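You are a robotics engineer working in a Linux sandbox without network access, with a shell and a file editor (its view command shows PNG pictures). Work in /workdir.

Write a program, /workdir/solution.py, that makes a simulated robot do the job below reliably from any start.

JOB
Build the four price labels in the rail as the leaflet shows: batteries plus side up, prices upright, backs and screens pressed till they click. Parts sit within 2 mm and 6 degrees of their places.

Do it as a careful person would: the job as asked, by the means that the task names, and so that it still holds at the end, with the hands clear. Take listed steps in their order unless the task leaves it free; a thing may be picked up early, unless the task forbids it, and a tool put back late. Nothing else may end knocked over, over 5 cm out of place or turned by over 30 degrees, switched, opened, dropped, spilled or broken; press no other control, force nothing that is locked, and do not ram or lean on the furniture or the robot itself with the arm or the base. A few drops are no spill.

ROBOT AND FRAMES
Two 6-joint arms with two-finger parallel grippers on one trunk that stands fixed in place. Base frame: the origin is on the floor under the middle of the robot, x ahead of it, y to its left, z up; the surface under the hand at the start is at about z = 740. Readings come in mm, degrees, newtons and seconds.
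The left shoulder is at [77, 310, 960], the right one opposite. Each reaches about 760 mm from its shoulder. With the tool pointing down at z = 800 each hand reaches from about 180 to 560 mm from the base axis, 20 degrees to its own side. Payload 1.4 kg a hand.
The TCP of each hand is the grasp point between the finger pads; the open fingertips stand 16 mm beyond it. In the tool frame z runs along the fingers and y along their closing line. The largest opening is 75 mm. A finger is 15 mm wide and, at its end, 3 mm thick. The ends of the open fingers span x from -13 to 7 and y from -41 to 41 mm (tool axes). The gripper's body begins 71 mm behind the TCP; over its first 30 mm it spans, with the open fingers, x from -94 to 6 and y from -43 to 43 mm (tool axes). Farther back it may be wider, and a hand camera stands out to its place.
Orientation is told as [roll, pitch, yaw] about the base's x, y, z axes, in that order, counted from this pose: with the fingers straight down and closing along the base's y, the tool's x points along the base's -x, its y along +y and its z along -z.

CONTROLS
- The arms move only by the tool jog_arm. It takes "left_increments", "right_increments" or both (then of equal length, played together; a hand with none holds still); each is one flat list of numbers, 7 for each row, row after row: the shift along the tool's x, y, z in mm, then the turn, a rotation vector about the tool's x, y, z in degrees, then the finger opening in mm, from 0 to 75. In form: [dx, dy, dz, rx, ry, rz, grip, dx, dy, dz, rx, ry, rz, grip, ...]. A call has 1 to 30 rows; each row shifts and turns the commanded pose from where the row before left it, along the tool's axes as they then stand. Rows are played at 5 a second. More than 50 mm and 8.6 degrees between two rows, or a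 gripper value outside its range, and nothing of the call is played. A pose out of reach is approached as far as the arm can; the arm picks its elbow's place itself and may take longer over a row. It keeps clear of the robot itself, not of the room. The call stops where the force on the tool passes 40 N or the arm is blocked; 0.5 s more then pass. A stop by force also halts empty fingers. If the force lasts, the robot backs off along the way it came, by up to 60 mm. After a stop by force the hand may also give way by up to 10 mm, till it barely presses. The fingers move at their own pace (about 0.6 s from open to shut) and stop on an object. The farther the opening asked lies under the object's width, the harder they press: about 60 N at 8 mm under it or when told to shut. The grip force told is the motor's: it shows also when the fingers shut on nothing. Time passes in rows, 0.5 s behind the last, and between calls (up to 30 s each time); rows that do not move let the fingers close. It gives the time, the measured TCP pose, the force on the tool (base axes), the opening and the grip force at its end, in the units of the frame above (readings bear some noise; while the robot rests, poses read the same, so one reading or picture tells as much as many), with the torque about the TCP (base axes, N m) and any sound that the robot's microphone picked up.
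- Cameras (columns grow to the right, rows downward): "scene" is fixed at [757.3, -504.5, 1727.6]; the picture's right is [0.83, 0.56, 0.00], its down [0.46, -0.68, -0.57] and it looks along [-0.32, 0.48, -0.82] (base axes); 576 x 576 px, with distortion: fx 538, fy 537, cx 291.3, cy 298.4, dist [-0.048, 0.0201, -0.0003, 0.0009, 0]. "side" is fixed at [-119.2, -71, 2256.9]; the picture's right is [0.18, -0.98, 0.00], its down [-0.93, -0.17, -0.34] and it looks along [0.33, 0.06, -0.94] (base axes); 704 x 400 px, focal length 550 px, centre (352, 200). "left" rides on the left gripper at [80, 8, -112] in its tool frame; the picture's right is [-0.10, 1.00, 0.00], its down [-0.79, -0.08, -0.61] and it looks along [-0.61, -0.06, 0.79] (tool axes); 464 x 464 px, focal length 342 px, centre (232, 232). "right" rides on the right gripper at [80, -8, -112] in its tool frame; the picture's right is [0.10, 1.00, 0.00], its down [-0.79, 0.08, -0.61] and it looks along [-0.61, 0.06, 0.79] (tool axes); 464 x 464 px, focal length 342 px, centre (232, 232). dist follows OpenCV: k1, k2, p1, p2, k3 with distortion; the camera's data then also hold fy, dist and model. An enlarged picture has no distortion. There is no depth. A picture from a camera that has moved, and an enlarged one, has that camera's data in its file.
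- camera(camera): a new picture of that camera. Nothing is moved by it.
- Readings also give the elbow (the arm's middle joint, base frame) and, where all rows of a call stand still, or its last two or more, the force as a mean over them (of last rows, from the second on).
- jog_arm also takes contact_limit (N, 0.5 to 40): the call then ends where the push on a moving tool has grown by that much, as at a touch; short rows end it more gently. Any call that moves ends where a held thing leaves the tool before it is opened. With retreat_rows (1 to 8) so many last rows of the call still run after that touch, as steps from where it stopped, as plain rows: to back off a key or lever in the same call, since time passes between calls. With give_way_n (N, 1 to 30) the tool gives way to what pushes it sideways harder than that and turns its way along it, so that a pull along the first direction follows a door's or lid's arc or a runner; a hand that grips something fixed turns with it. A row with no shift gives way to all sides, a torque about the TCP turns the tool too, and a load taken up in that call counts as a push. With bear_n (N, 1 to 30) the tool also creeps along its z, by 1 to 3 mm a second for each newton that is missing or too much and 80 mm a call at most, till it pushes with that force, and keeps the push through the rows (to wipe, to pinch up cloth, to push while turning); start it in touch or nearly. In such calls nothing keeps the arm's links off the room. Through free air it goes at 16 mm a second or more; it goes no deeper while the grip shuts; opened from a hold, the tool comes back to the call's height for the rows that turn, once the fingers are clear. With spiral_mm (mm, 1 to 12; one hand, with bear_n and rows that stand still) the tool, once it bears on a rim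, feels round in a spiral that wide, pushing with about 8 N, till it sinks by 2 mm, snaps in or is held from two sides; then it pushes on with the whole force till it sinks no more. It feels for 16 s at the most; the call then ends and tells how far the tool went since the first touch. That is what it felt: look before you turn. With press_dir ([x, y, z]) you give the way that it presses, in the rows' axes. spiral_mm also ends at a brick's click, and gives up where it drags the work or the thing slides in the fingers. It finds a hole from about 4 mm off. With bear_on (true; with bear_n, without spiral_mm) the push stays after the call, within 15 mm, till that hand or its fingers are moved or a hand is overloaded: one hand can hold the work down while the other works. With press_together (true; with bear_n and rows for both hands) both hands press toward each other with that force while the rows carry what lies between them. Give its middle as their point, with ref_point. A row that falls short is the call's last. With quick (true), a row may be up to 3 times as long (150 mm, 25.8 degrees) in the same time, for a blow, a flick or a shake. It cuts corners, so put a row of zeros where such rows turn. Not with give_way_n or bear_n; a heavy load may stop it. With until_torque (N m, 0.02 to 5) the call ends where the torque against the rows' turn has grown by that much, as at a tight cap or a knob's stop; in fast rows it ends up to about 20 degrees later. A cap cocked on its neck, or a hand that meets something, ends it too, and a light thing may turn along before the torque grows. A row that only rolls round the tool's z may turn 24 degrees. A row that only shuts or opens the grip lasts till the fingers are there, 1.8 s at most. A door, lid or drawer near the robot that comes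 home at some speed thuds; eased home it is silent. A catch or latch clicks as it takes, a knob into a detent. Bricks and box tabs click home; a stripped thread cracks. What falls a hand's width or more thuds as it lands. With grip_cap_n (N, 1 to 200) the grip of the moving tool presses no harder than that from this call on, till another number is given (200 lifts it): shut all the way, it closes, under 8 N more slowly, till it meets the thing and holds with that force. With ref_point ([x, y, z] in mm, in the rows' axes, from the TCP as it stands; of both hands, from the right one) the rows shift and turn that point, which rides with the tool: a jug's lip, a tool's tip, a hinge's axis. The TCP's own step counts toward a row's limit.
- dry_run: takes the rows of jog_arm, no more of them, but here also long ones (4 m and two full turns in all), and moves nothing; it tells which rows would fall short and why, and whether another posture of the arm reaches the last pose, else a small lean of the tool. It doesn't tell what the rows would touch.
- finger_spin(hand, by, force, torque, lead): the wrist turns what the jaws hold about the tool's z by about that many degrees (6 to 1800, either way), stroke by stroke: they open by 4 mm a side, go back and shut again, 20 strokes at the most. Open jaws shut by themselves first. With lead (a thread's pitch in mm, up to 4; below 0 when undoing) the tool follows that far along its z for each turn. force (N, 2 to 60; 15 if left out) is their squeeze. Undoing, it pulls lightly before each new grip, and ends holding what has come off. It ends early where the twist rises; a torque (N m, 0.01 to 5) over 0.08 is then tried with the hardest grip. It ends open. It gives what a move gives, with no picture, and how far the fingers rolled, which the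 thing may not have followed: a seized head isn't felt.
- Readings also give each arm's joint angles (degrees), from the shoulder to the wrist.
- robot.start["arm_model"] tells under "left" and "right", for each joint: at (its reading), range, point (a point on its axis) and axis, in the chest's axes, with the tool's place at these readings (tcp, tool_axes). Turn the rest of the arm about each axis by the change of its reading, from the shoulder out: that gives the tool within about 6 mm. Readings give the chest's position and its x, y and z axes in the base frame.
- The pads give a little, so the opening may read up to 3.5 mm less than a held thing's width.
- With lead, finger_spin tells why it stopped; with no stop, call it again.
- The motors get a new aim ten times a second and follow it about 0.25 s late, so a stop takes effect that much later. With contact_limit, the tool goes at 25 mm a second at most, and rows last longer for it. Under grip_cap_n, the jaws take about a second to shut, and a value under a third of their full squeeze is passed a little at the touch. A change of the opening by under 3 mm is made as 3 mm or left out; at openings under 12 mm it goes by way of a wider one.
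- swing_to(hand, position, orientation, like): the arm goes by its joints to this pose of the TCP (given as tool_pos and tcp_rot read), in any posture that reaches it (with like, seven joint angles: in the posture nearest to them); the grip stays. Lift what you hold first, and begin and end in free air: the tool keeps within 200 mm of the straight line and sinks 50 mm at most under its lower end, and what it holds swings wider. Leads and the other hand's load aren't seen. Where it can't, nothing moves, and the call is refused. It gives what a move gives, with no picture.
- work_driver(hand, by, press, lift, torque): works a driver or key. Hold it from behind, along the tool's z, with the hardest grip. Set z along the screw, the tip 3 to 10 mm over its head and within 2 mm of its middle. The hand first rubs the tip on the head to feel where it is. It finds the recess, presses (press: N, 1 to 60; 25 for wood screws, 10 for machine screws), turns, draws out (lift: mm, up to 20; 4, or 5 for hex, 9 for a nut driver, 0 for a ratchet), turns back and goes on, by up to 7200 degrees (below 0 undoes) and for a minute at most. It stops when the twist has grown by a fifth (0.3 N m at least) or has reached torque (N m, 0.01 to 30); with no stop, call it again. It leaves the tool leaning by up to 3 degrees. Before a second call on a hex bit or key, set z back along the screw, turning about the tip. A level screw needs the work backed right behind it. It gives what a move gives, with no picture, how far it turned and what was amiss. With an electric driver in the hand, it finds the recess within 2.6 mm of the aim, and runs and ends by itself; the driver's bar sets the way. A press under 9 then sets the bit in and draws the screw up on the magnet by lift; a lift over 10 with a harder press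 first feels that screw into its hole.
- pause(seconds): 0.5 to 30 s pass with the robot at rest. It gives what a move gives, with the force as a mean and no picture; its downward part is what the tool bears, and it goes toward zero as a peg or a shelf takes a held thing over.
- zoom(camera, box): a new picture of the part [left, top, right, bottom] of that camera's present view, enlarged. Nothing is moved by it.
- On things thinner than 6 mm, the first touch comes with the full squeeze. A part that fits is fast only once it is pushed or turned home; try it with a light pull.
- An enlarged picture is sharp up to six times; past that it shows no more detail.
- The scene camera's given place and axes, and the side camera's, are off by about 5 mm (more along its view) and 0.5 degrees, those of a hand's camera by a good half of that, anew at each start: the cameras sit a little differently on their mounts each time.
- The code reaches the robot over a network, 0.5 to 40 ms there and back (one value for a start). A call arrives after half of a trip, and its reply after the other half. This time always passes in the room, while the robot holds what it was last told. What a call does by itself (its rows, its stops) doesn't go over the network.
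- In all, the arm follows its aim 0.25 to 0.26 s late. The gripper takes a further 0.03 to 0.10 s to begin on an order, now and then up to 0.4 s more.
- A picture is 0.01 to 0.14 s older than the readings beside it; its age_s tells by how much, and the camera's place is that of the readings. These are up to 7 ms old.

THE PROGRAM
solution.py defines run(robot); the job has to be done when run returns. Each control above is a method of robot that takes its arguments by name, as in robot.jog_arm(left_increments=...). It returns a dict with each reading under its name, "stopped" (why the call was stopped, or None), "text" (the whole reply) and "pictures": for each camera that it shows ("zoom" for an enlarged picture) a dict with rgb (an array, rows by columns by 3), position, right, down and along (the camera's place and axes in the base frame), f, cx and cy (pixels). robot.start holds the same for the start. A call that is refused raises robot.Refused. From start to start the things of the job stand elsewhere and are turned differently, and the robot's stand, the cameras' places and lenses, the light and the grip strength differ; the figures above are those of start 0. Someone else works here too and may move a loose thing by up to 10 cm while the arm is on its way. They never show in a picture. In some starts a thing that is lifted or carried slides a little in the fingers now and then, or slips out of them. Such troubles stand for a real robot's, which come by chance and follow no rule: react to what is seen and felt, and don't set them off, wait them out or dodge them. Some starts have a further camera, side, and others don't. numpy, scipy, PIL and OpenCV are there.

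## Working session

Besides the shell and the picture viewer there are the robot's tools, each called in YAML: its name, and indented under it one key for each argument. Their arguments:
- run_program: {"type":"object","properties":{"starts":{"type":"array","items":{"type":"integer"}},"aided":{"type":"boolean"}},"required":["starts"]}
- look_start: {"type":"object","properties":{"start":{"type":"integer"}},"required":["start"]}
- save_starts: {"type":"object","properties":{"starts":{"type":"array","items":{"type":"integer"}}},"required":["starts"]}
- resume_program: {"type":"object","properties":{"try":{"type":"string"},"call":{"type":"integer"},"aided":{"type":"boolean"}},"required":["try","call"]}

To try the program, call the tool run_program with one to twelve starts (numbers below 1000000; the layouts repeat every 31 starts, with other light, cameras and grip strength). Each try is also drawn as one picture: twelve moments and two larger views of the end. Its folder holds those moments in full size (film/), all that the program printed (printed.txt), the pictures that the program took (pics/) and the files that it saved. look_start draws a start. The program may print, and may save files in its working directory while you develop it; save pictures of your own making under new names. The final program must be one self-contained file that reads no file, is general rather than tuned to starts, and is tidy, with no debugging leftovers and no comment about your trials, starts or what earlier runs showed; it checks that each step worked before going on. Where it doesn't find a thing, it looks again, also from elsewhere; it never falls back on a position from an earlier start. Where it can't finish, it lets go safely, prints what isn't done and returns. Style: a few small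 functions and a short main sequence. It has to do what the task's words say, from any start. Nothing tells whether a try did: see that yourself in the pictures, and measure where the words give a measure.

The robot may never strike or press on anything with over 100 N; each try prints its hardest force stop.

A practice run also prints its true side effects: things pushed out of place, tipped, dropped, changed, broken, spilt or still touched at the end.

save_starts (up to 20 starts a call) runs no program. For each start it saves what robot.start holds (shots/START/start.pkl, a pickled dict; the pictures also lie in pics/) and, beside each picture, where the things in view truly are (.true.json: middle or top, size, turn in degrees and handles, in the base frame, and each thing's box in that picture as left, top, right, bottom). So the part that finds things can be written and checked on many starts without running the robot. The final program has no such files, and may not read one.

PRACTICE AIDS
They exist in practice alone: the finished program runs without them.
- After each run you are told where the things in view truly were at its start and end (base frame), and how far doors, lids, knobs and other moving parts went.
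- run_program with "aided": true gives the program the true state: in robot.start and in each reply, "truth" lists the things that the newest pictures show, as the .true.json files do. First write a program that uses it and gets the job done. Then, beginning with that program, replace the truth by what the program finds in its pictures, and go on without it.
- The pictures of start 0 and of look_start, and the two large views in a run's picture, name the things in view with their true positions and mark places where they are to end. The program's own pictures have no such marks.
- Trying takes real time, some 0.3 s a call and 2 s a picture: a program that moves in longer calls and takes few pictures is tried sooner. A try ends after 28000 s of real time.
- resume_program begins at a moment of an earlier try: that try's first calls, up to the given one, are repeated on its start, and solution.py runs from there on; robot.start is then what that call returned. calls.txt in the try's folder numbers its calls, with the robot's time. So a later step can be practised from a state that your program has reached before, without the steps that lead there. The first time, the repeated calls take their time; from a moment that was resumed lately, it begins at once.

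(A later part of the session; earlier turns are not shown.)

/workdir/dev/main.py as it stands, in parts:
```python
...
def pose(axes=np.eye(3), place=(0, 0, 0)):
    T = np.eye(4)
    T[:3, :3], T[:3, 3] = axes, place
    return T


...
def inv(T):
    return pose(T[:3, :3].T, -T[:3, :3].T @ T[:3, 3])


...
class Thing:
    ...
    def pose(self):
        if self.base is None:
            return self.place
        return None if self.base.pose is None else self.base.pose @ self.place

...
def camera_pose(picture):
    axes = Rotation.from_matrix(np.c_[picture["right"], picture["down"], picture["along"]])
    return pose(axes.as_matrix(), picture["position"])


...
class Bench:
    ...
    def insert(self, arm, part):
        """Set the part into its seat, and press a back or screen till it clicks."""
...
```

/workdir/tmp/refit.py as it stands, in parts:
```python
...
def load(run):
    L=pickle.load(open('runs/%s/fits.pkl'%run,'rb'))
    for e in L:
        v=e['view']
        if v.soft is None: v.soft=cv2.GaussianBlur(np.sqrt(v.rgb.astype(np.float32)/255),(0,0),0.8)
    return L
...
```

run_program:
  starts: [240,241,242,243,244,245,246,247,248,249]

```text
start 240: the program ran to its end; ended at 681 s after 353 calls; force stops 0; side effects: none; picture: runs/085_start240/film.png
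truly, at the start (base frame, mm): label rail middle [422.0, 33.0, 751.0], turned -89.0 degrees; coin battery middle [509.0, 192.0, 759.0], turned -79.0 degrees; coin battery middle [521.0, 133.0, 759.0], turned -79.0 degrees; coin battery middle [533.0, 75.0, 759.0], turned -79.0 degrees; coin battery middle [544.0, 16.0, 759.0], turned -79.0 degrees; green label back middle [474.0, 355.0, 751.0], turned -156.0 degrees; green label screen middle [304.0, -358.0, 746.0], turned 180.0 degrees; white label back middle [260.0, 443.0, 751.0], turned 110.0 degrees; white label screen middle [526.0, -173.0, 746.0], turned 61.0 degrees; red label back middle [656.0, 317.0, 751.0], turned -149.0 degrees; red label screen middle [362.0, -235.0, 746.0], turned -158.0 degrees; yellow label back middle [302.0, 95.0, 751.0], turned 51.0 degrees; yellow label screen middle [633.0, -272.0, 746.0], turned 146.0 degrees; battery board middle [527.0, 104.0, 748.0], turned -79.0 degrees; leaflet middle [719.0, 36.0, 873.0], turned -94.0 degrees
truly, at the end (base frame, mm): label rail middle [422.0, 33.0, 751.0], turned -89.0 degrees; coin battery middle [418.0, 183.0, 774.0], turned -90.0 degrees; coin battery middle [420.0, 78.0, 774.0], turned 136.0 degrees; coin battery middle [423.0, -19.0, 774.0], turned -86.0 degrees; coin battery middle [425.0, -111.0, 774.0], turned -89.0 degrees; green label back middle [418.0, 183.0, 767.0], turned 91.0 degrees; green label screen middle [418.0, 183.0, 777.0], turned -89.0 degrees; white label back middle [420.0, 79.0, 767.0], turned -89.0 degrees; white label screen middle [420.0, 79.0, 777.0], turned -89.0 degrees; red label back middle [423.0, -19.0, 767.0], turned 91.0 degrees; red label screen middle [423.0, -19.0, 777.0], turned -89.0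 degrees; yellow label back middle [425.0, -111.0, 767.0], turned 91.0 degrees; yellow label screen middle [425.0, -111.0, 777.0], turned -89.0 degrees; battery board middle [524.0, 104.0, 748.0], turned -78.0 degrees; end cap middle [393.0, -657.0, 754.0], turned 0.0 degrees

start 241: the program ran to its end; ended at 682 s after 344 calls; force stops 0; side effects: none; picture: runs/085_start241/film.png
truly, at the start (base frame, mm): label rail middle [451.0, -102.0, 751.0], turned 98.0 degrees; coin battery middle [559.0, -17.0, 759.0], turned -87.0 degrees; coin battery middle [562.0, -77.0, 759.0], turned -87.0 degrees; coin battery middle [565.0, -137.0, 759.0], turned -87.0 degrees; coin battery middle [568.0, -197.0, 759.0], turned -87.0 degrees; green label back middle [534.0, 376.0, 751.0], turned -164.0 degrees; green label screen middle [258.0, -234.0, 746.0], turned 67.0 degrees; white label back middle [665.0, 223.0, 751.0], turned 15.0 degrees; white label screen middle [758.0, -382.0, 746.0], turned -2.0 degrees; red label back middle [374.0, 205.0, 751.0], turned -43.0 degrees; red label screen middle [440.0, -395.0, 746.0], turned -164.0 degrees; yellow label back middle [544.0, 194.0, 751.0], turned -158.0 degrees; yellow label screen middle [501.0, -528.0, 746.0], turned 29.0 degrees; battery board middle [563.0, -107.0, 748.0], turned -87.0 degrees
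truly, at the end (base frame, mm): label rail middle [451.0, -102.0, 751.0], turned 98.0 degrees; coin battery middle [444.0, -50.0, 774.0], turned -4.0 degrees; coin battery middle [457.0, -147.0, 774.0], turned 4.0 degrees; coin battery middle [470.0, -250.0, 774.0], turned 69.0 degrees; green label back middle [471.0, -250.0, 767.0], turned -83.0 degrees; green label screen middle [471.0, -250.0, 777.0], turned 97.0 degrees; white label back middle [457.0, -147.0, 767.0], turned -83.0 degrees; white label screen middle [457.0, -147.0, 777.0], turned 97.0 degrees; red label back middle [444.0, -50.0, 767.0], turned -83.0 degrees; red label screen middle [444.0, -50.0, 777.0], turned 97.0 degrees; yellow label back middle [432.0, 41.0, 767.0], turned 97.0 degrees; yellow label screen middle [432.0, 41.0, 777.0], turned 97.0 degrees; battery board middle [563.0, -108.0, 748.0], turned -87.0 degrees
Mishap: the right arm stopped in row 5 (right hand): the arm was blocked; the commanded pose is now the measured one.
Mishap: the right arm stopped in row 5 (right hand): the arm was blocked; the commanded pose is now the measured one.

start 242: the program ran to its end; ended at 738 s after 359 calls; force stops 0; side effects: none; picture: runs/085_start242/film.png
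truly, at the start (base frame, mm): label rail middle [471.0, -8.0, 751.0], turned -90.0 degrees; coin battery middle [606.0, 71.0, 759.0], turned -95.0 degrees; coin battery middle [600.0, 11.0, 759.0], turned -95.0 degrees; coin battery middle [595.0, -49.0, 759.0], turned -95.0 degrees; coin battery middle [589.0, -109.0, 759.0], turned -95.0 degrees; green label back middle [547.0, 461.0, 751.0], turned 108.0 degrees; green label screen middle [516.0, -386.0, 746.0], turned 110.0 degrees; white label back middle [519.0, 299.0, 751.0], turned 73.0 degrees; white label screen middle [497.0, -489.0, 746.0], turned -108.0 degrees; red label back middle [296.0, 444.0, 751.0], turned 63.0 degrees; red label screen middle [299.0, -67.0, 746.0], turned 98.0 degrees; yellow label back middle [724.0, 360.0, 751.0], turned 118.0 degrees; yellow label screen middle [488.0, -282.0, 746.0], turned -133.0 degrees; battery board middle [598.0, -19.0, 748.0], turned -95.0 degrees
truly, at the end (base frame, mm): label rail middle [471.0, -8.0, 751.0], turned -90.0 degrees; coin battery middle [471.0, 142.0, 774.0], turned -166.0 degrees; green label back middle [471.0, 142.0, 767.0], turned -91.0 degrees; green label screen middle [471.0, 142.0, 777.0], turned -91.0 degrees; white label back middle [471.0, 38.0, 767.0], turned -90.0 degrees; white label screen middle [471.0, 38.0, 777.0], turned -90.0 degrees; red label back middle [471.0, -60.0, 767.0], turned 89.0 degrees; red label screen middle [471.0, -60.0, 777.0], turned -91.0 degrees; yellow label back middle [471.0, -152.0, 767.0], turned -90.0 degrees; yellow label screen middle [471.0, -152.0, 777.0], turned -90.0 degrees

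start 243: the program ran to its end; ended at 631 s after 332 calls; force stops 0; side effects: none; picture: runs/085_start243/film.png
truly, at the start (base frame, mm): label rail middle [421.0, -58.0, 751.0], turned -90.0 degrees; coin battery middle [559.0, 31.0, 759.0], turned -95.0 degrees; coin battery middle [554.0, -29.0, 759.0], turned -95.0 degrees; coin battery middle [548.0, -89.0, 759.0], turned -95.0 degrees; coin battery middle [542.0, -148.0, 759.0], turned -95.0 degrees; green label back middle [471.0, 207.0, 751.0], turned -12.0 degrees; green label screen middle [263.0, -174.0, 746.0], turned 84.0 degrees; white label back middle [451.0, 458.0, 751.0], turned 127.0 degrees; white label screen middle [522.0, -419.0, 746.0], turned 56.0 degrees; red label back middle [362.0, 209.0, 751.0], turned -70.0 degrees; red label screen middle [395.0, -397.0, 746.0], turned -8.0 degrees; yellow label back middle [468.0, 294.0, 751.0], turned 18.0 degrees; yellow label screen middle [323.0, -498.0, 746.0], turned 136.0 degrees; battery board middle [551.0, -59.0, 748.0], turned -95.0 degrees
truly, at the end (base frame, mm): label rail middle [421.0, -58.0, 751.0], turned -90.0 degrees; coin battery middle [421.0, 92.0, 774.0], turned -136.0 degrees; coin battery middle [421.0, -12.0, 774.0], turned 0.0 degrees; coin battery middle [421.0, -110.0, 774.0], turned -139.0 degrees; coin battery middle [421.0, -202.0, 774.0], turned -117.0 degrees; green label back middle [421.0, 92.0, 767.0], turned -91.0 degrees; green label screen middle [421.0, 92.0, 777.0], turned -91.0 degrees; white label back middle [421.0, -12.0, 767.0], turned 90.0 degrees; white label screen middle [421.0, -12.0, 777.0], turned -90.0 degrees; red label back middle [421.0, -110.0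, 767.0], turned -90.0 degrees; red label screen middle [421.0, -110.0, 777.0], turned -91.0 degrees; yellow label back middle [421.0, -202.0, 767.0], turned 89.0 degrees; yellow label screen middle [421.0, -202.0, 777.0], turned -91.0 degrees
Mishap: the green label's screen is not where it was expected.

start 244: the program ran to its end; ended at 651 s after 338 calls; force stops 0; side effects: none; picture: runs/085_start244/film.png
truly, at the start (base frame, mm): label rail middle [288.0, 14.0, 751.0], turned 90.0 degrees; coin battery middle [505.0, 74.0, 759.0], turned -113.0 degrees; coin battery middle [482.0, 19.0, 759.0], turned -113.0 degrees; coin battery middle [459.0, -37.0, 759.0], turned -113.0 degrees; coin battery middle [435.0, -92.0, 759.0], turned -113.0 degrees; green label back middle [474.0, 441.0, 751.0], turned 102.0 degrees; green label screen middle [504.0, -197.0, 746.0], turned 21.0 degrees; white label back middle [507.0, 265.0, 751.0], turned 88.0 degrees; white label screen middle [229.0, -307.0, 746.0], turned -86.0 degrees; red label back middle [619.0, 325.0, 751.0], turned 128.0 degrees; red label screen middle [634.0, -274.0, 746.0], turned -131.0 degrees; yellow label back middle [415.0, 232.0, 751.0], turned -88.0 degrees; yellow label screen middle [475.0, -420.0, 746.0], turned -33.0 degrees; battery board middle [470.0, -9.0, 748.0], turned -113.0 degrees
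truly, at the end (base frame, mm): label rail middle [288.0, 14.0, 751.0], turned 90.0 degrees; coin battery middle [288.0, 158.0, 774.0], turned -76.0 degrees; coin battery middle [288.0, 66.0, 774.0], turned 88.0 degrees; coin battery middle [288.0, -32.0, 774.0], turned 45.0 degrees; coin battery middle [288.0, -136.0, 774.0], turned 45.0 degrees; green label back middle [288.0, -136.0, 767.0], turned -90.0 degrees; green label screen middle [288.0, -136.0, 777.0], turned 89.0 degrees; white label back middle [288.0, -32.0, 767.0], turned 90.0 degrees; white label screen middle [288.0, -32.0, 777.0], turned 90.0 degrees; red label back middle [288.0, 66.0, 767.0], turned 89.0 degrees; red label screen middle [288.0, 66.0, 777.0], turned 90.0 degrees; yellow label back middle [287.0, 158.0, 767.0], turned -90.0 degrees; yellow label screen middle [287.0, 158.0, 777.0], turned 90.0 degrees; battery board middle [469.0, -9.0, 748.0], turned -112.0 degrees

start 245: the program ran to its end; ended at 819 s after 419 calls; force stops 1, the hardest at 40 N; side effects: none; picture: runs/085_start245/film.png
truly, at the start (base frame, mm): label rail middle [406.0, 97.0, 751.0], turned -83.0 degrees; coin battery middle [530.0, 144.0, 759.0], turned -86.0 degrees; coin battery middle [535.0, 84.0, 759.0], turned -86.0 degrees; coin battery middle [540.0, 24.0, 759.0], turned -86.0 degrees; coin battery middle [544.0, -36.0, 759.0], turned -86.0 degrees; green label back middle [238.0, 345.0, 751.0], turned 13.0 degrees; green label screen middle [246.0, -261.0, 746.0], turned -157.0 degrees; white label back middle [428.0, 356.0, 751.0], turned -3.0 degrees; white label screen middle [229.0, -74.0, 746.0], turned 145.0 degrees; red label back middle [324.0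, 361.0, 751.0], turned 139.0 degrees; red label screen middle [538.0, -278.0, 746.0], turned -5.0 degrees; yellow label back middle [542.0, 421.0, 751.0], turned 178.0 degrees; yellow label screen middle [451.0, -194.0, 746.0], turned 83.0 degrees; battery board middle [537.0, 54.0, 748.0], turned -86.0 degrees; leaflet middle [696.0, 118.0, 873.0], turned -92.0 degrees
truly, at the end (base frame, mm): label rail middle [406.0, 97.0, 751.0], turned -83.0 degrees; coin battery middle [388.0, 246.0, 774.0], turned -22.0 degrees; coin battery middle [400.0, 142.0, 774.0], turned -42.0 degrees; coin battery middle [412.0, 45.0, 774.0], turned -145.0 degrees; coin battery middle [422.0, -46.0, 774.0], turned -22.0 degrees; green label back middle [388.0, 246.0, 767.0], turned -84.0 degrees; green label screen middle [388.0, 246.0, 777.0], turned -84.0 degrees; white label back middle [400.0, 143.0, 767.0], turned -84.0 degrees; white label screen middle [400.0, 143.0, 777.0], turned -84.0 degrees; red label back middle [412.0, 45.0, 767.0], turned 96.0 degrees; red label screen middle [412.0, 45.0, 777.0], turned -84.0 degrees; yellow label back middle [422.0, -46.0, 767.0], turned 96.0 degrees; yellow label screen middle [422.0, -46.0, 777.0], turned -84.0 degrees; end cap middle [393.0, -607.0, 754.0], turned 0.0 degrees; battery board middle [536.0, 54.0, 748.0], turned -85.0 degrees
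Mishap: the left arm stopped in row 2 (left hand): the force on the tool passed its limit at 40 N (the readings are from after the stop); the commanded pose is now the measured one.

start 246: the program ran to its end; ended at 740 s after 374 calls; force stops 0; side effects: none; picture: runs/085_start246/film.png
truly, at the start (base frame, mm): label rail middle [466.0, -13.0, 751.0], turned -92.0 degrees; coin battery middle [558.0, 131.0, 759.0], turned -81.0 degrees; coin battery middle [567.0, 72.0, 759.0], turned -81.0 degrees; coin battery middle [577.0, 13.0, 759.0], turned -81.0 degrees; coin battery middle [587.0, -46.0, 759.0], turned -81.0 degrees; green label back middle [635.0, 394.0, 751.0], turned 78.0 degrees; green label screen middle [348.0, -218.0, 746.0], turned -115.0 degrees; white label back middle [534.0, 332.0, 751.0], turned -4.0 degrees; white label screen middle [509.0, -258.0, 746.0], turned 1.0 degrees; red label back middle [297.0, 176.0, 751.0], turned -144.0 degrees; red label screen middle [475.0, -429.0, 746.0], turned 177.0 degrees; yellow label back middle [328.0, -4.0, 751.0], turned -74.0 degrees; yellow label screen middle [622.0, -321.0, 746.0], turned 122.0 degrees; battery board middle [572.0, 42.0, 748.0], turned -81.0 degrees
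truly, at the end (base frame, mm): label rail middle [466.0, -13.0, 751.0], turned -92.0 degrees; coin battery middle [468.0, 33.0, 774.0], turned -122.0 degrees; coin battery middle [465.0, -65.0, 774.0], turned -137.0 degrees; coin battery middle [461.0, -157.0, 774.0], turned -17.0 degrees; green label back middle [471.0, 137.0, 767.0], turned -93.0 degrees; green label screen middle [471.0, 137.0, 777.0], turned -93.0 degrees; white label back middle [468.0, 33.0, 767.0], turned -92.0 degrees; white label screen middle [468.0, 33.0, 777.0], turned -92.0 degrees; red label back middle [464.0, -65.0, 767.0], turned -93.0 degrees; red label screen middle [464.0, -65.0, 777.0], turned -92.0 degrees; yellow label back middle [461.0, -157.0, 767.0], turned -92.0 degrees; yellow label screen middle [461.0, -157.0, 777.0], turned -93.0 degrees
Mishap: the white label's back is not where it was expected.

start 247: the program ran to its end; ended at 688 s after 363 calls; force stops 0; side effects: none; picture: runs/085_start247/film.png
truly, at the start (base frame, mm): label rail middle [430.0, -75.0, 751.0], turned -89.0 degrees; coin battery middle [515.0, 3.0, 759.0], turned -88.0 degrees; coin battery middle [517.0, -57.0, 759.0], turned -88.0 degrees; coin battery middle [519.0, -117.0, 759.0], turned -88.0 degrees; coin battery middle [520.0, -177.0, 759.0], turned -88.0 degrees; green label back middle [440.0, 231.0, 751.0], turned -173.0 degrees; green label screen middle [248.0, -351.0, 746.0], turned -126.0 degrees; white label back middle [421.0, 336.0, 751.0], turned -66.0 degrees; white label screen middle [629.0, -388.0, 746.0], turned 26.0 degrees; red label back middle [297.0, 288.0, 751.0], turned 159.0 degrees; red label screen middle [383.0, -378.0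, 746.0], turned -101.0 degrees; yellow label back middle [246.0, 40.0, 751.0], turned -35.0 degrees; yellow label screen middle [547.0, -535.0, 746.0], turned -13.0 degrees; battery board middle [518.0, -87.0, 748.0], turned -88.0 degrees
truly, at the end (base frame, mm): label rail middle [430.0, -75.0, 751.0], turned -89.0 degrees; coin battery middle [427.0, 75.0, 774.0], turned -29.0 degrees; coin battery middle [429.0, -29.0, 774.0], turned -134.0 degrees; coin battery middle [430.0, -127.0, 774.0], turned -119.0 degrees; coin battery middle [432.0, -219.0, 774.0], turned -105.0 degrees; green label back middle [427.0, 75.0, 767.0], turned 90.0 degrees; green label screen middle [427.0, 75.0, 777.0], turned -89.0 degrees; white label back middle [429.0, -29.0, 767.0], turned -89.0 degrees; white label screen middle [429.0, -29.0, 777.0], turned -89.0 degrees; red label back middle [430.0, -127.0, 767.0], turned -89.0 degrees; red label screen middle [430.0, -127.0, 777.0], turned -89.0 degrees; yellow label back middle [432.0, -219.0, 767.0], turned -90.0 degrees; yellow label screen middle [432.0, -219.0, 777.0], turned -89.0 degrees; battery board middle [518.0, -86.0, 748.0], turned -88.0 degrees

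start 248: the program ran to its end; ended at 703 s after 363 calls; force stops 0; side effects: none; picture: runs/085_start248/film.png
truly, at the start (base frame, mm): label rail middle [418.0, 57.0, 751.0], turned 87.0 degrees; coin battery middle [527.0, 159.0, 759.0], turned -96.0 degrees; coin battery middle [520.0, 99.0, 759.0], turned -96.0 degrees; coin battery middle [514.0, 39.0, 759.0], turned -96.0 degrees; coin battery middle [508.0, -20.0, 759.0], turned -96.0 degrees; green label back middle [339.0, 515.0, 751.0], turned 3.0 degrees; green label screen middle [590.0, -199.0, 746.0], turned -173.0 degrees; white label back middle [596.0, 484.0, 751.0], turned -120.0 degrees; white label screen middle [331.0, -222.0, 746.0], turned 10.0 degrees; red label back middle [261.0, 327.0, 751.0], turned 90.0 degrees; red label screen middle [197.0, -284.0, 746.0], turned -62.0 degrees; yellow label back middle [498.0, 431.0, 751.0], turned 129.0 degrees; yellow label screen middle [450.0, -437.0, 746.0], turned 150.0 degrees; battery board middle [517.0, 69.0, 748.0], turned -96.0 degrees; leaflet middle [686.0, 74.0, 873.0], turned -91.0 degrees
truly, at the end (base frame, mm): label rail middle [418.0, 57.0, 751.0], turned 88.0 degrees; coin battery middle [423.0, 201.0, 774.0], turned -85.0 degrees; coin battery middle [420.0, 109.0, 774.0], turned -64.0 degrees; coin battery middle [415.0, 11.0, 774.0], turned -47.0 degrees; coin battery middle [411.0, -93.0, 774.0], turned -147.0 degrees; green label back middle [411.0, -93.0, 767.0], turned -93.0 degrees; green label screen middle [411.0, -93.0, 777.0], turned 87.0 degrees; white label back middle [416.0, 11.0, 767.0], turned 87.0 degrees; white label screen middle [416.0, 11.0, 777.0], turned 87.0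 degrees; red label back middle [420.0, 109.0, 767.0], turned -93.0 degrees; red label screen middle [420.0, 109.0, 777.0], turned 87.0 degrees; yellow label back middle [424.0, 201.0, 767.0], turned 87.0 degrees; yellow label screen middle [424.0, 201.0, 777.0], turned 87.0 degrees; end cap middle [393.0, -657.0, 754.0], turned 0.0 degrees; battery board middle [516.0, 69.0, 748.0], turned -97.0 degrees

start 249: the program ran to its end; ended at 688 s after 360 calls; force stops 0; side effects: none; picture: runs/085_start249/film.png
truly, at the start (base frame, mm): label rail middle [421.0, -58.0, 751.0], turned -90.0 degrees; coin battery middle [536.0, 72.0, 759.0], turned -90.0 degrees; coin battery middle [536.0, 12.0, 759.0], turned -90.0 degrees; coin battery middle [537.0, -48.0, 759.0], turned -90.0 degrees; coin battery middle [537.0, -108.0, 759.0], turned -90.0 degrees; green label back middle [273.0, 7.0, 751.0], turned 120.0 degrees; green label screen middle [306.0, -146.0, 746.0], turned -110.0 degrees; white label back middle [484.0, 226.0, 751.0], turned -167.0 degrees; white label screen middle [442.0, -455.0, 746.0], turned -65.0 degrees; red label back middle [582.0, 329.0, 751.0], turned -141.0 degrees; red label screen middle [453.0, -325.0, 746.0], turned -79.0 degrees; yellow label back middle [364.0, 208.0, 751.0], turned 18.0 degrees; yellow label screen middle [635.0, -363.0, 746.0], turned 9.0 degrees; battery board middle [537.0, -18.0, 748.0], turned -90.0 degrees; leaflet middle [696.0, -60.0, 873.0], turned -82.0 degrees
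truly, at the end (base frame, mm): label rail middle [421.0, -58.0, 751.0], turned -90.0 degrees; coin battery middle [421.0, 92.0, 774.0], turned -45.0 degrees; coin battery middle [420.0, -12.0, 774.0], turned -150.0 degrees; coin battery middle [421.0, -110.0, 774.0], turned -24.0 degrees; coin battery middle [421.0, -202.0, 774.0], turned -135.0 degrees; green label back middle [421.0, 92.0, 767.0], turned 90.0 degrees; green label screen middle [421.0, 92.0, 777.0], turned -90.0 degrees; white label back middle [421.0, -12.0, 767.0], turned 89.0 degrees; white label screen middle [421.0, -12.0, 777.0], turned -90.0 degrees; red label back middle [421.0, -110.0, 767.0], turned 90.0 degrees; red label screen middle [421.0, -110.0, 777.0], turned -90.0 degrees; yellow label back middle [421.0, -202.0, 767.0], turned 89.0 degrees; yellow label screen middle [421.0, -202.0, 777.0], turned -90.0 degrees
```

```bash
cd /workdir && head -3 runs/085_start245/calls.txt; grep -v -E "jog_arm$|zoom$|camera$|swing_to$" runs/085_start245/calls.txt | head; cat runs/085_start245/printed.txt; ls runs/085_start245/film; python - <<'E'
import json,glob,sys
sys.path.insert(0,'/workdir/dev')
from main import *
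np.set_printoptions(precision=0,suppress=True,linewidth=200)
R=Rotation.from_matrix(np.array([[-0.10,1,0],[-0.79,-0.08,-0.61],[-0.61,-0.06,0.79]]).T).as_matrix()
calls=[l.split() for l in open('/workdir/runs/085_start245/calls.txt')]
pc=[c for c in calls if c[3] in('zoom','camera')]
fs=[f for f in sorted(glob.glob('/workdir/runs/085_start245/pics/*.json')) if not f.split('/')[-1].startswith('000')]
print(len(pc),len(fs))
out=[]
for c,f in zip(pc,fs):
    j=json.load(open(f));T=camera_pose(j)@inv(pose(R,(80,8,-112)))
    if T[2,3]<1100: out.append('%s@%.0f(%s):%d,%d,%d'%(c[0],float(c[1]),f.split('/')[-1][:3],*T[:3,3]))
print(' '.join(out))
E
```

```text
1 1.4 s swing_to
2 2.9 s jog_arm
3 2.9 s zoom
Mishap: the left arm stopped in row 2 (left hand): the force on the tool passed its limit at 40 N (the readings are from after the stop); the commanded pose is now the measured one.
00_0s.png
01_29s.png
02_74s.png
03_106s.png
04_153s.png
05_194s.png
06_270s.png
07_336s.png
08_464s.png
09_575s.png
10_752s.png
11_819s.png
97 97
3@3(003):256,318,969 5@5(005):256,317,969 7@6(008):256,317,969 10@11(011):255,-319,970 12@12(014):255,-319,970 14@14(016):254,-319,969 29@39(033):425,351,809 34@52(040):445,-195,805 39@64(047):242,344,791 42@68(050):237,346,762 45@76(054):384,240,798 47@81(057):387,243,787 56@103(068):429,357,791 59@108(072):431,357,761 62@114(076):398,136,799 64@118(078):400,135,787 75@134(091):325,358,793 78@139(095):325,361,762 81@146(099):410,38,798 83@150(101):411,37,789 92@169(112):540,420,796 95@174(116):544,423,762 98@181(119):420,-49,799 102@189(124):421,-52,791 115@212(139):422,-45,816 126@236(152):529,140,802 128@239(154):531,142,768 130@241(157):530,142,765 133@250(160):391,240,801 138@262(166):389,241,789 143@272(172):389,244,785 148@283(177):388,241,789 151@287(181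):389,243,787 156@297(186):388,241,789 161@308(192):388,242,789 177@338(210):311,57,781 181@345(214):303,61,756 183@347(216):305,60,756 187@362(221):387,250,803 191@371(225):387,246,793 198@386(233):388,237,825 204@395(240):384,233,820 208@405(244):535,76,800 211@411(247):532,76,770 213@413(249):532,76,769 216@419(253):399,136,806 218@423(255):400,137,792 225@434(262):399,134,826 231@444(269):400,148,821 236@456(274):537,19,803 240@464(279):537,19,775 243@470(282):537,19,773 245@472(284):537,20,772 248@478(287):409,44,808 252@487(291):410,42,795 259@498(299):410,38,824 265@508(305):399,39,819 270@523(311):543,-41,798 273@529(314):543,-37,770 275@531(316):543,-37,769 278@537(319):423,-45,807 280@542(321):424,-45,793 287@552(329):424,-40,822 293@562(335):420,-53,822 296@572(338):249,-260,788 299@576(342):249,-259,758 309@601(352):289,0,789 312@606(356):293,-6,758 316@614(360):387,240,808 318@618(362):389,241,797 331@643(376):226,-76,791 334@648(379):228,-72,761 344@671(389):290,-44,787 349@681(395):291,-44,760 352@686(398):401,137,811 354@690(400):399,136,797 365@711(412):535,-278,787 368@716(415):536,-281,756 378@737(425):314,-18,789 381@741(428):311,-21,758 384@748(431):408,37,808 388@757(436):411,37,799 399@778(447):448,-192,791 402@783(450):447,-193,757 406@793(455):423,-41,806 411@804(460):425,-42,797
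```

View /workdir/runs/085_start245/film.png

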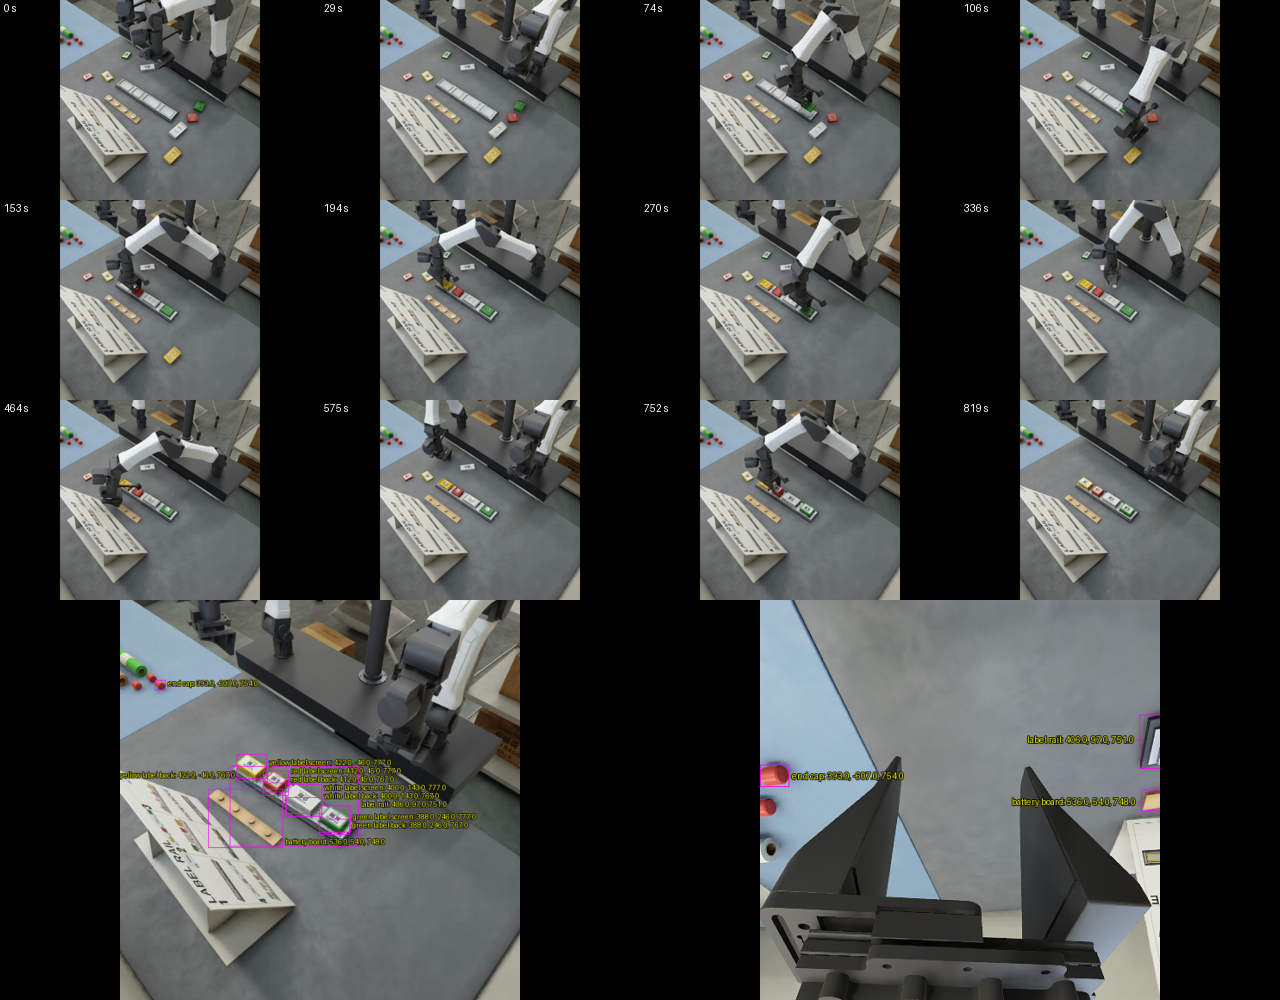

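```bash
cd /workdir; md5sum solution.py tmp/solution_085.py dev/main.py; ls runs/085_start245; sed -n 125,200p runs/085_start245/calls.txt; cat runs/085_start245/printed.txt; wc -l solution.py
```

```text
17ebc6a2a8a8552a04b6a35500a90121  solution.py
17ebc6a2a8a8552a04b6a35500a90121  tmp/solution_085.py
17ebc6a2a8a8552a04b6a35500a90121  dev/main.py
calls.txt
film
film.png
pics
printed.txt
solution.py
125 235.7 s jog_arm
126 235.7 s zoom
127 239.1 s jog_arm
128 239.1 s zoom
129 241.2 s jog_arm
130 241.2 s zoom
131 248.1 s jog_arm
132 250.2 s jog_arm
133 250.3 s zoom
134 254.7 s jog_arm
135 257.0 s jog_arm
136 259.4 s jog_arm
137 261.8 s jog_arm
138 261.8 s zoom
139 265.2 s jog_arm
140 267.5 s jog_arm
141 269.9 s jog_arm
142 272.2 s jog_arm
143 272.2 s zoom
144 275.5 s jog_arm
145 277.9 s jog_arm
146 280.2 s jog_arm
147 282.5 s jog_arm
148 282.6 s zoom
149 284.5 s swing_to
150 286.6 s jog_arm
151 286.7 s zoom
152 290.1 s jog_arm
153 292.4 s jog_arm
154 294.8 s jog_arm
155 297.1 s jog_arm
156 297.1 s zoom
157 300.6 s jog_arm
158 302.9 s jog_arm
159 305.2 s jog_arm
160 307.6 s jog_arm
161 307.6 s zoom
162 311.2 s jog_arm
163 311.9 s jog_arm
164 312.7 s swing_to
165 316.3 s jog_arm
166 318.7 s jog_arm
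167 319.4 s jog_arm
168 321.6 s jog_arm
169 322.7 s jog_arm
170 323.4 s jog_arm
171 325.0 s jog_arm
172 326.1 s jog_arm
173 331.2 s jog_arm
174 333.3 s jog_arm
175 335.6 s jog_arm
176 338.0 s jog_arm
177 338.0 s zoom
178 340.6 s jog_arm
179 343.0 s jog_arm
180 345.3 s jog_arm
181 345.3 s zoom
182 347.1 s jog_arm
183 347.1 s zoom
184 353.9 s jog_arm
185 360.1 s jog_arm
186 362.2 s jog_arm
187 362.2 s zoom
188 366.2 s jog_arm
189 368.5 s jog_arm
190 370.9 s jog_arm
191 370.9 s zoom
192 373.6 s jog_arm
193 374.3 s jog_arm
194 376.5 s jog_arm
195 377.6 s jog_arm
196 383.5 s jog_arm
197 385.6 s jog_arm
198 385.7 s zoom
199 389.4 s jog_arm
200 390.9 s jog_arm
Mishap: the left arm stopped in row 2 (left hand): the force on the tool passed its limit at 40 N (the readings are from after the stop); the commanded pose is now the measured one.
1377 solution.py
```

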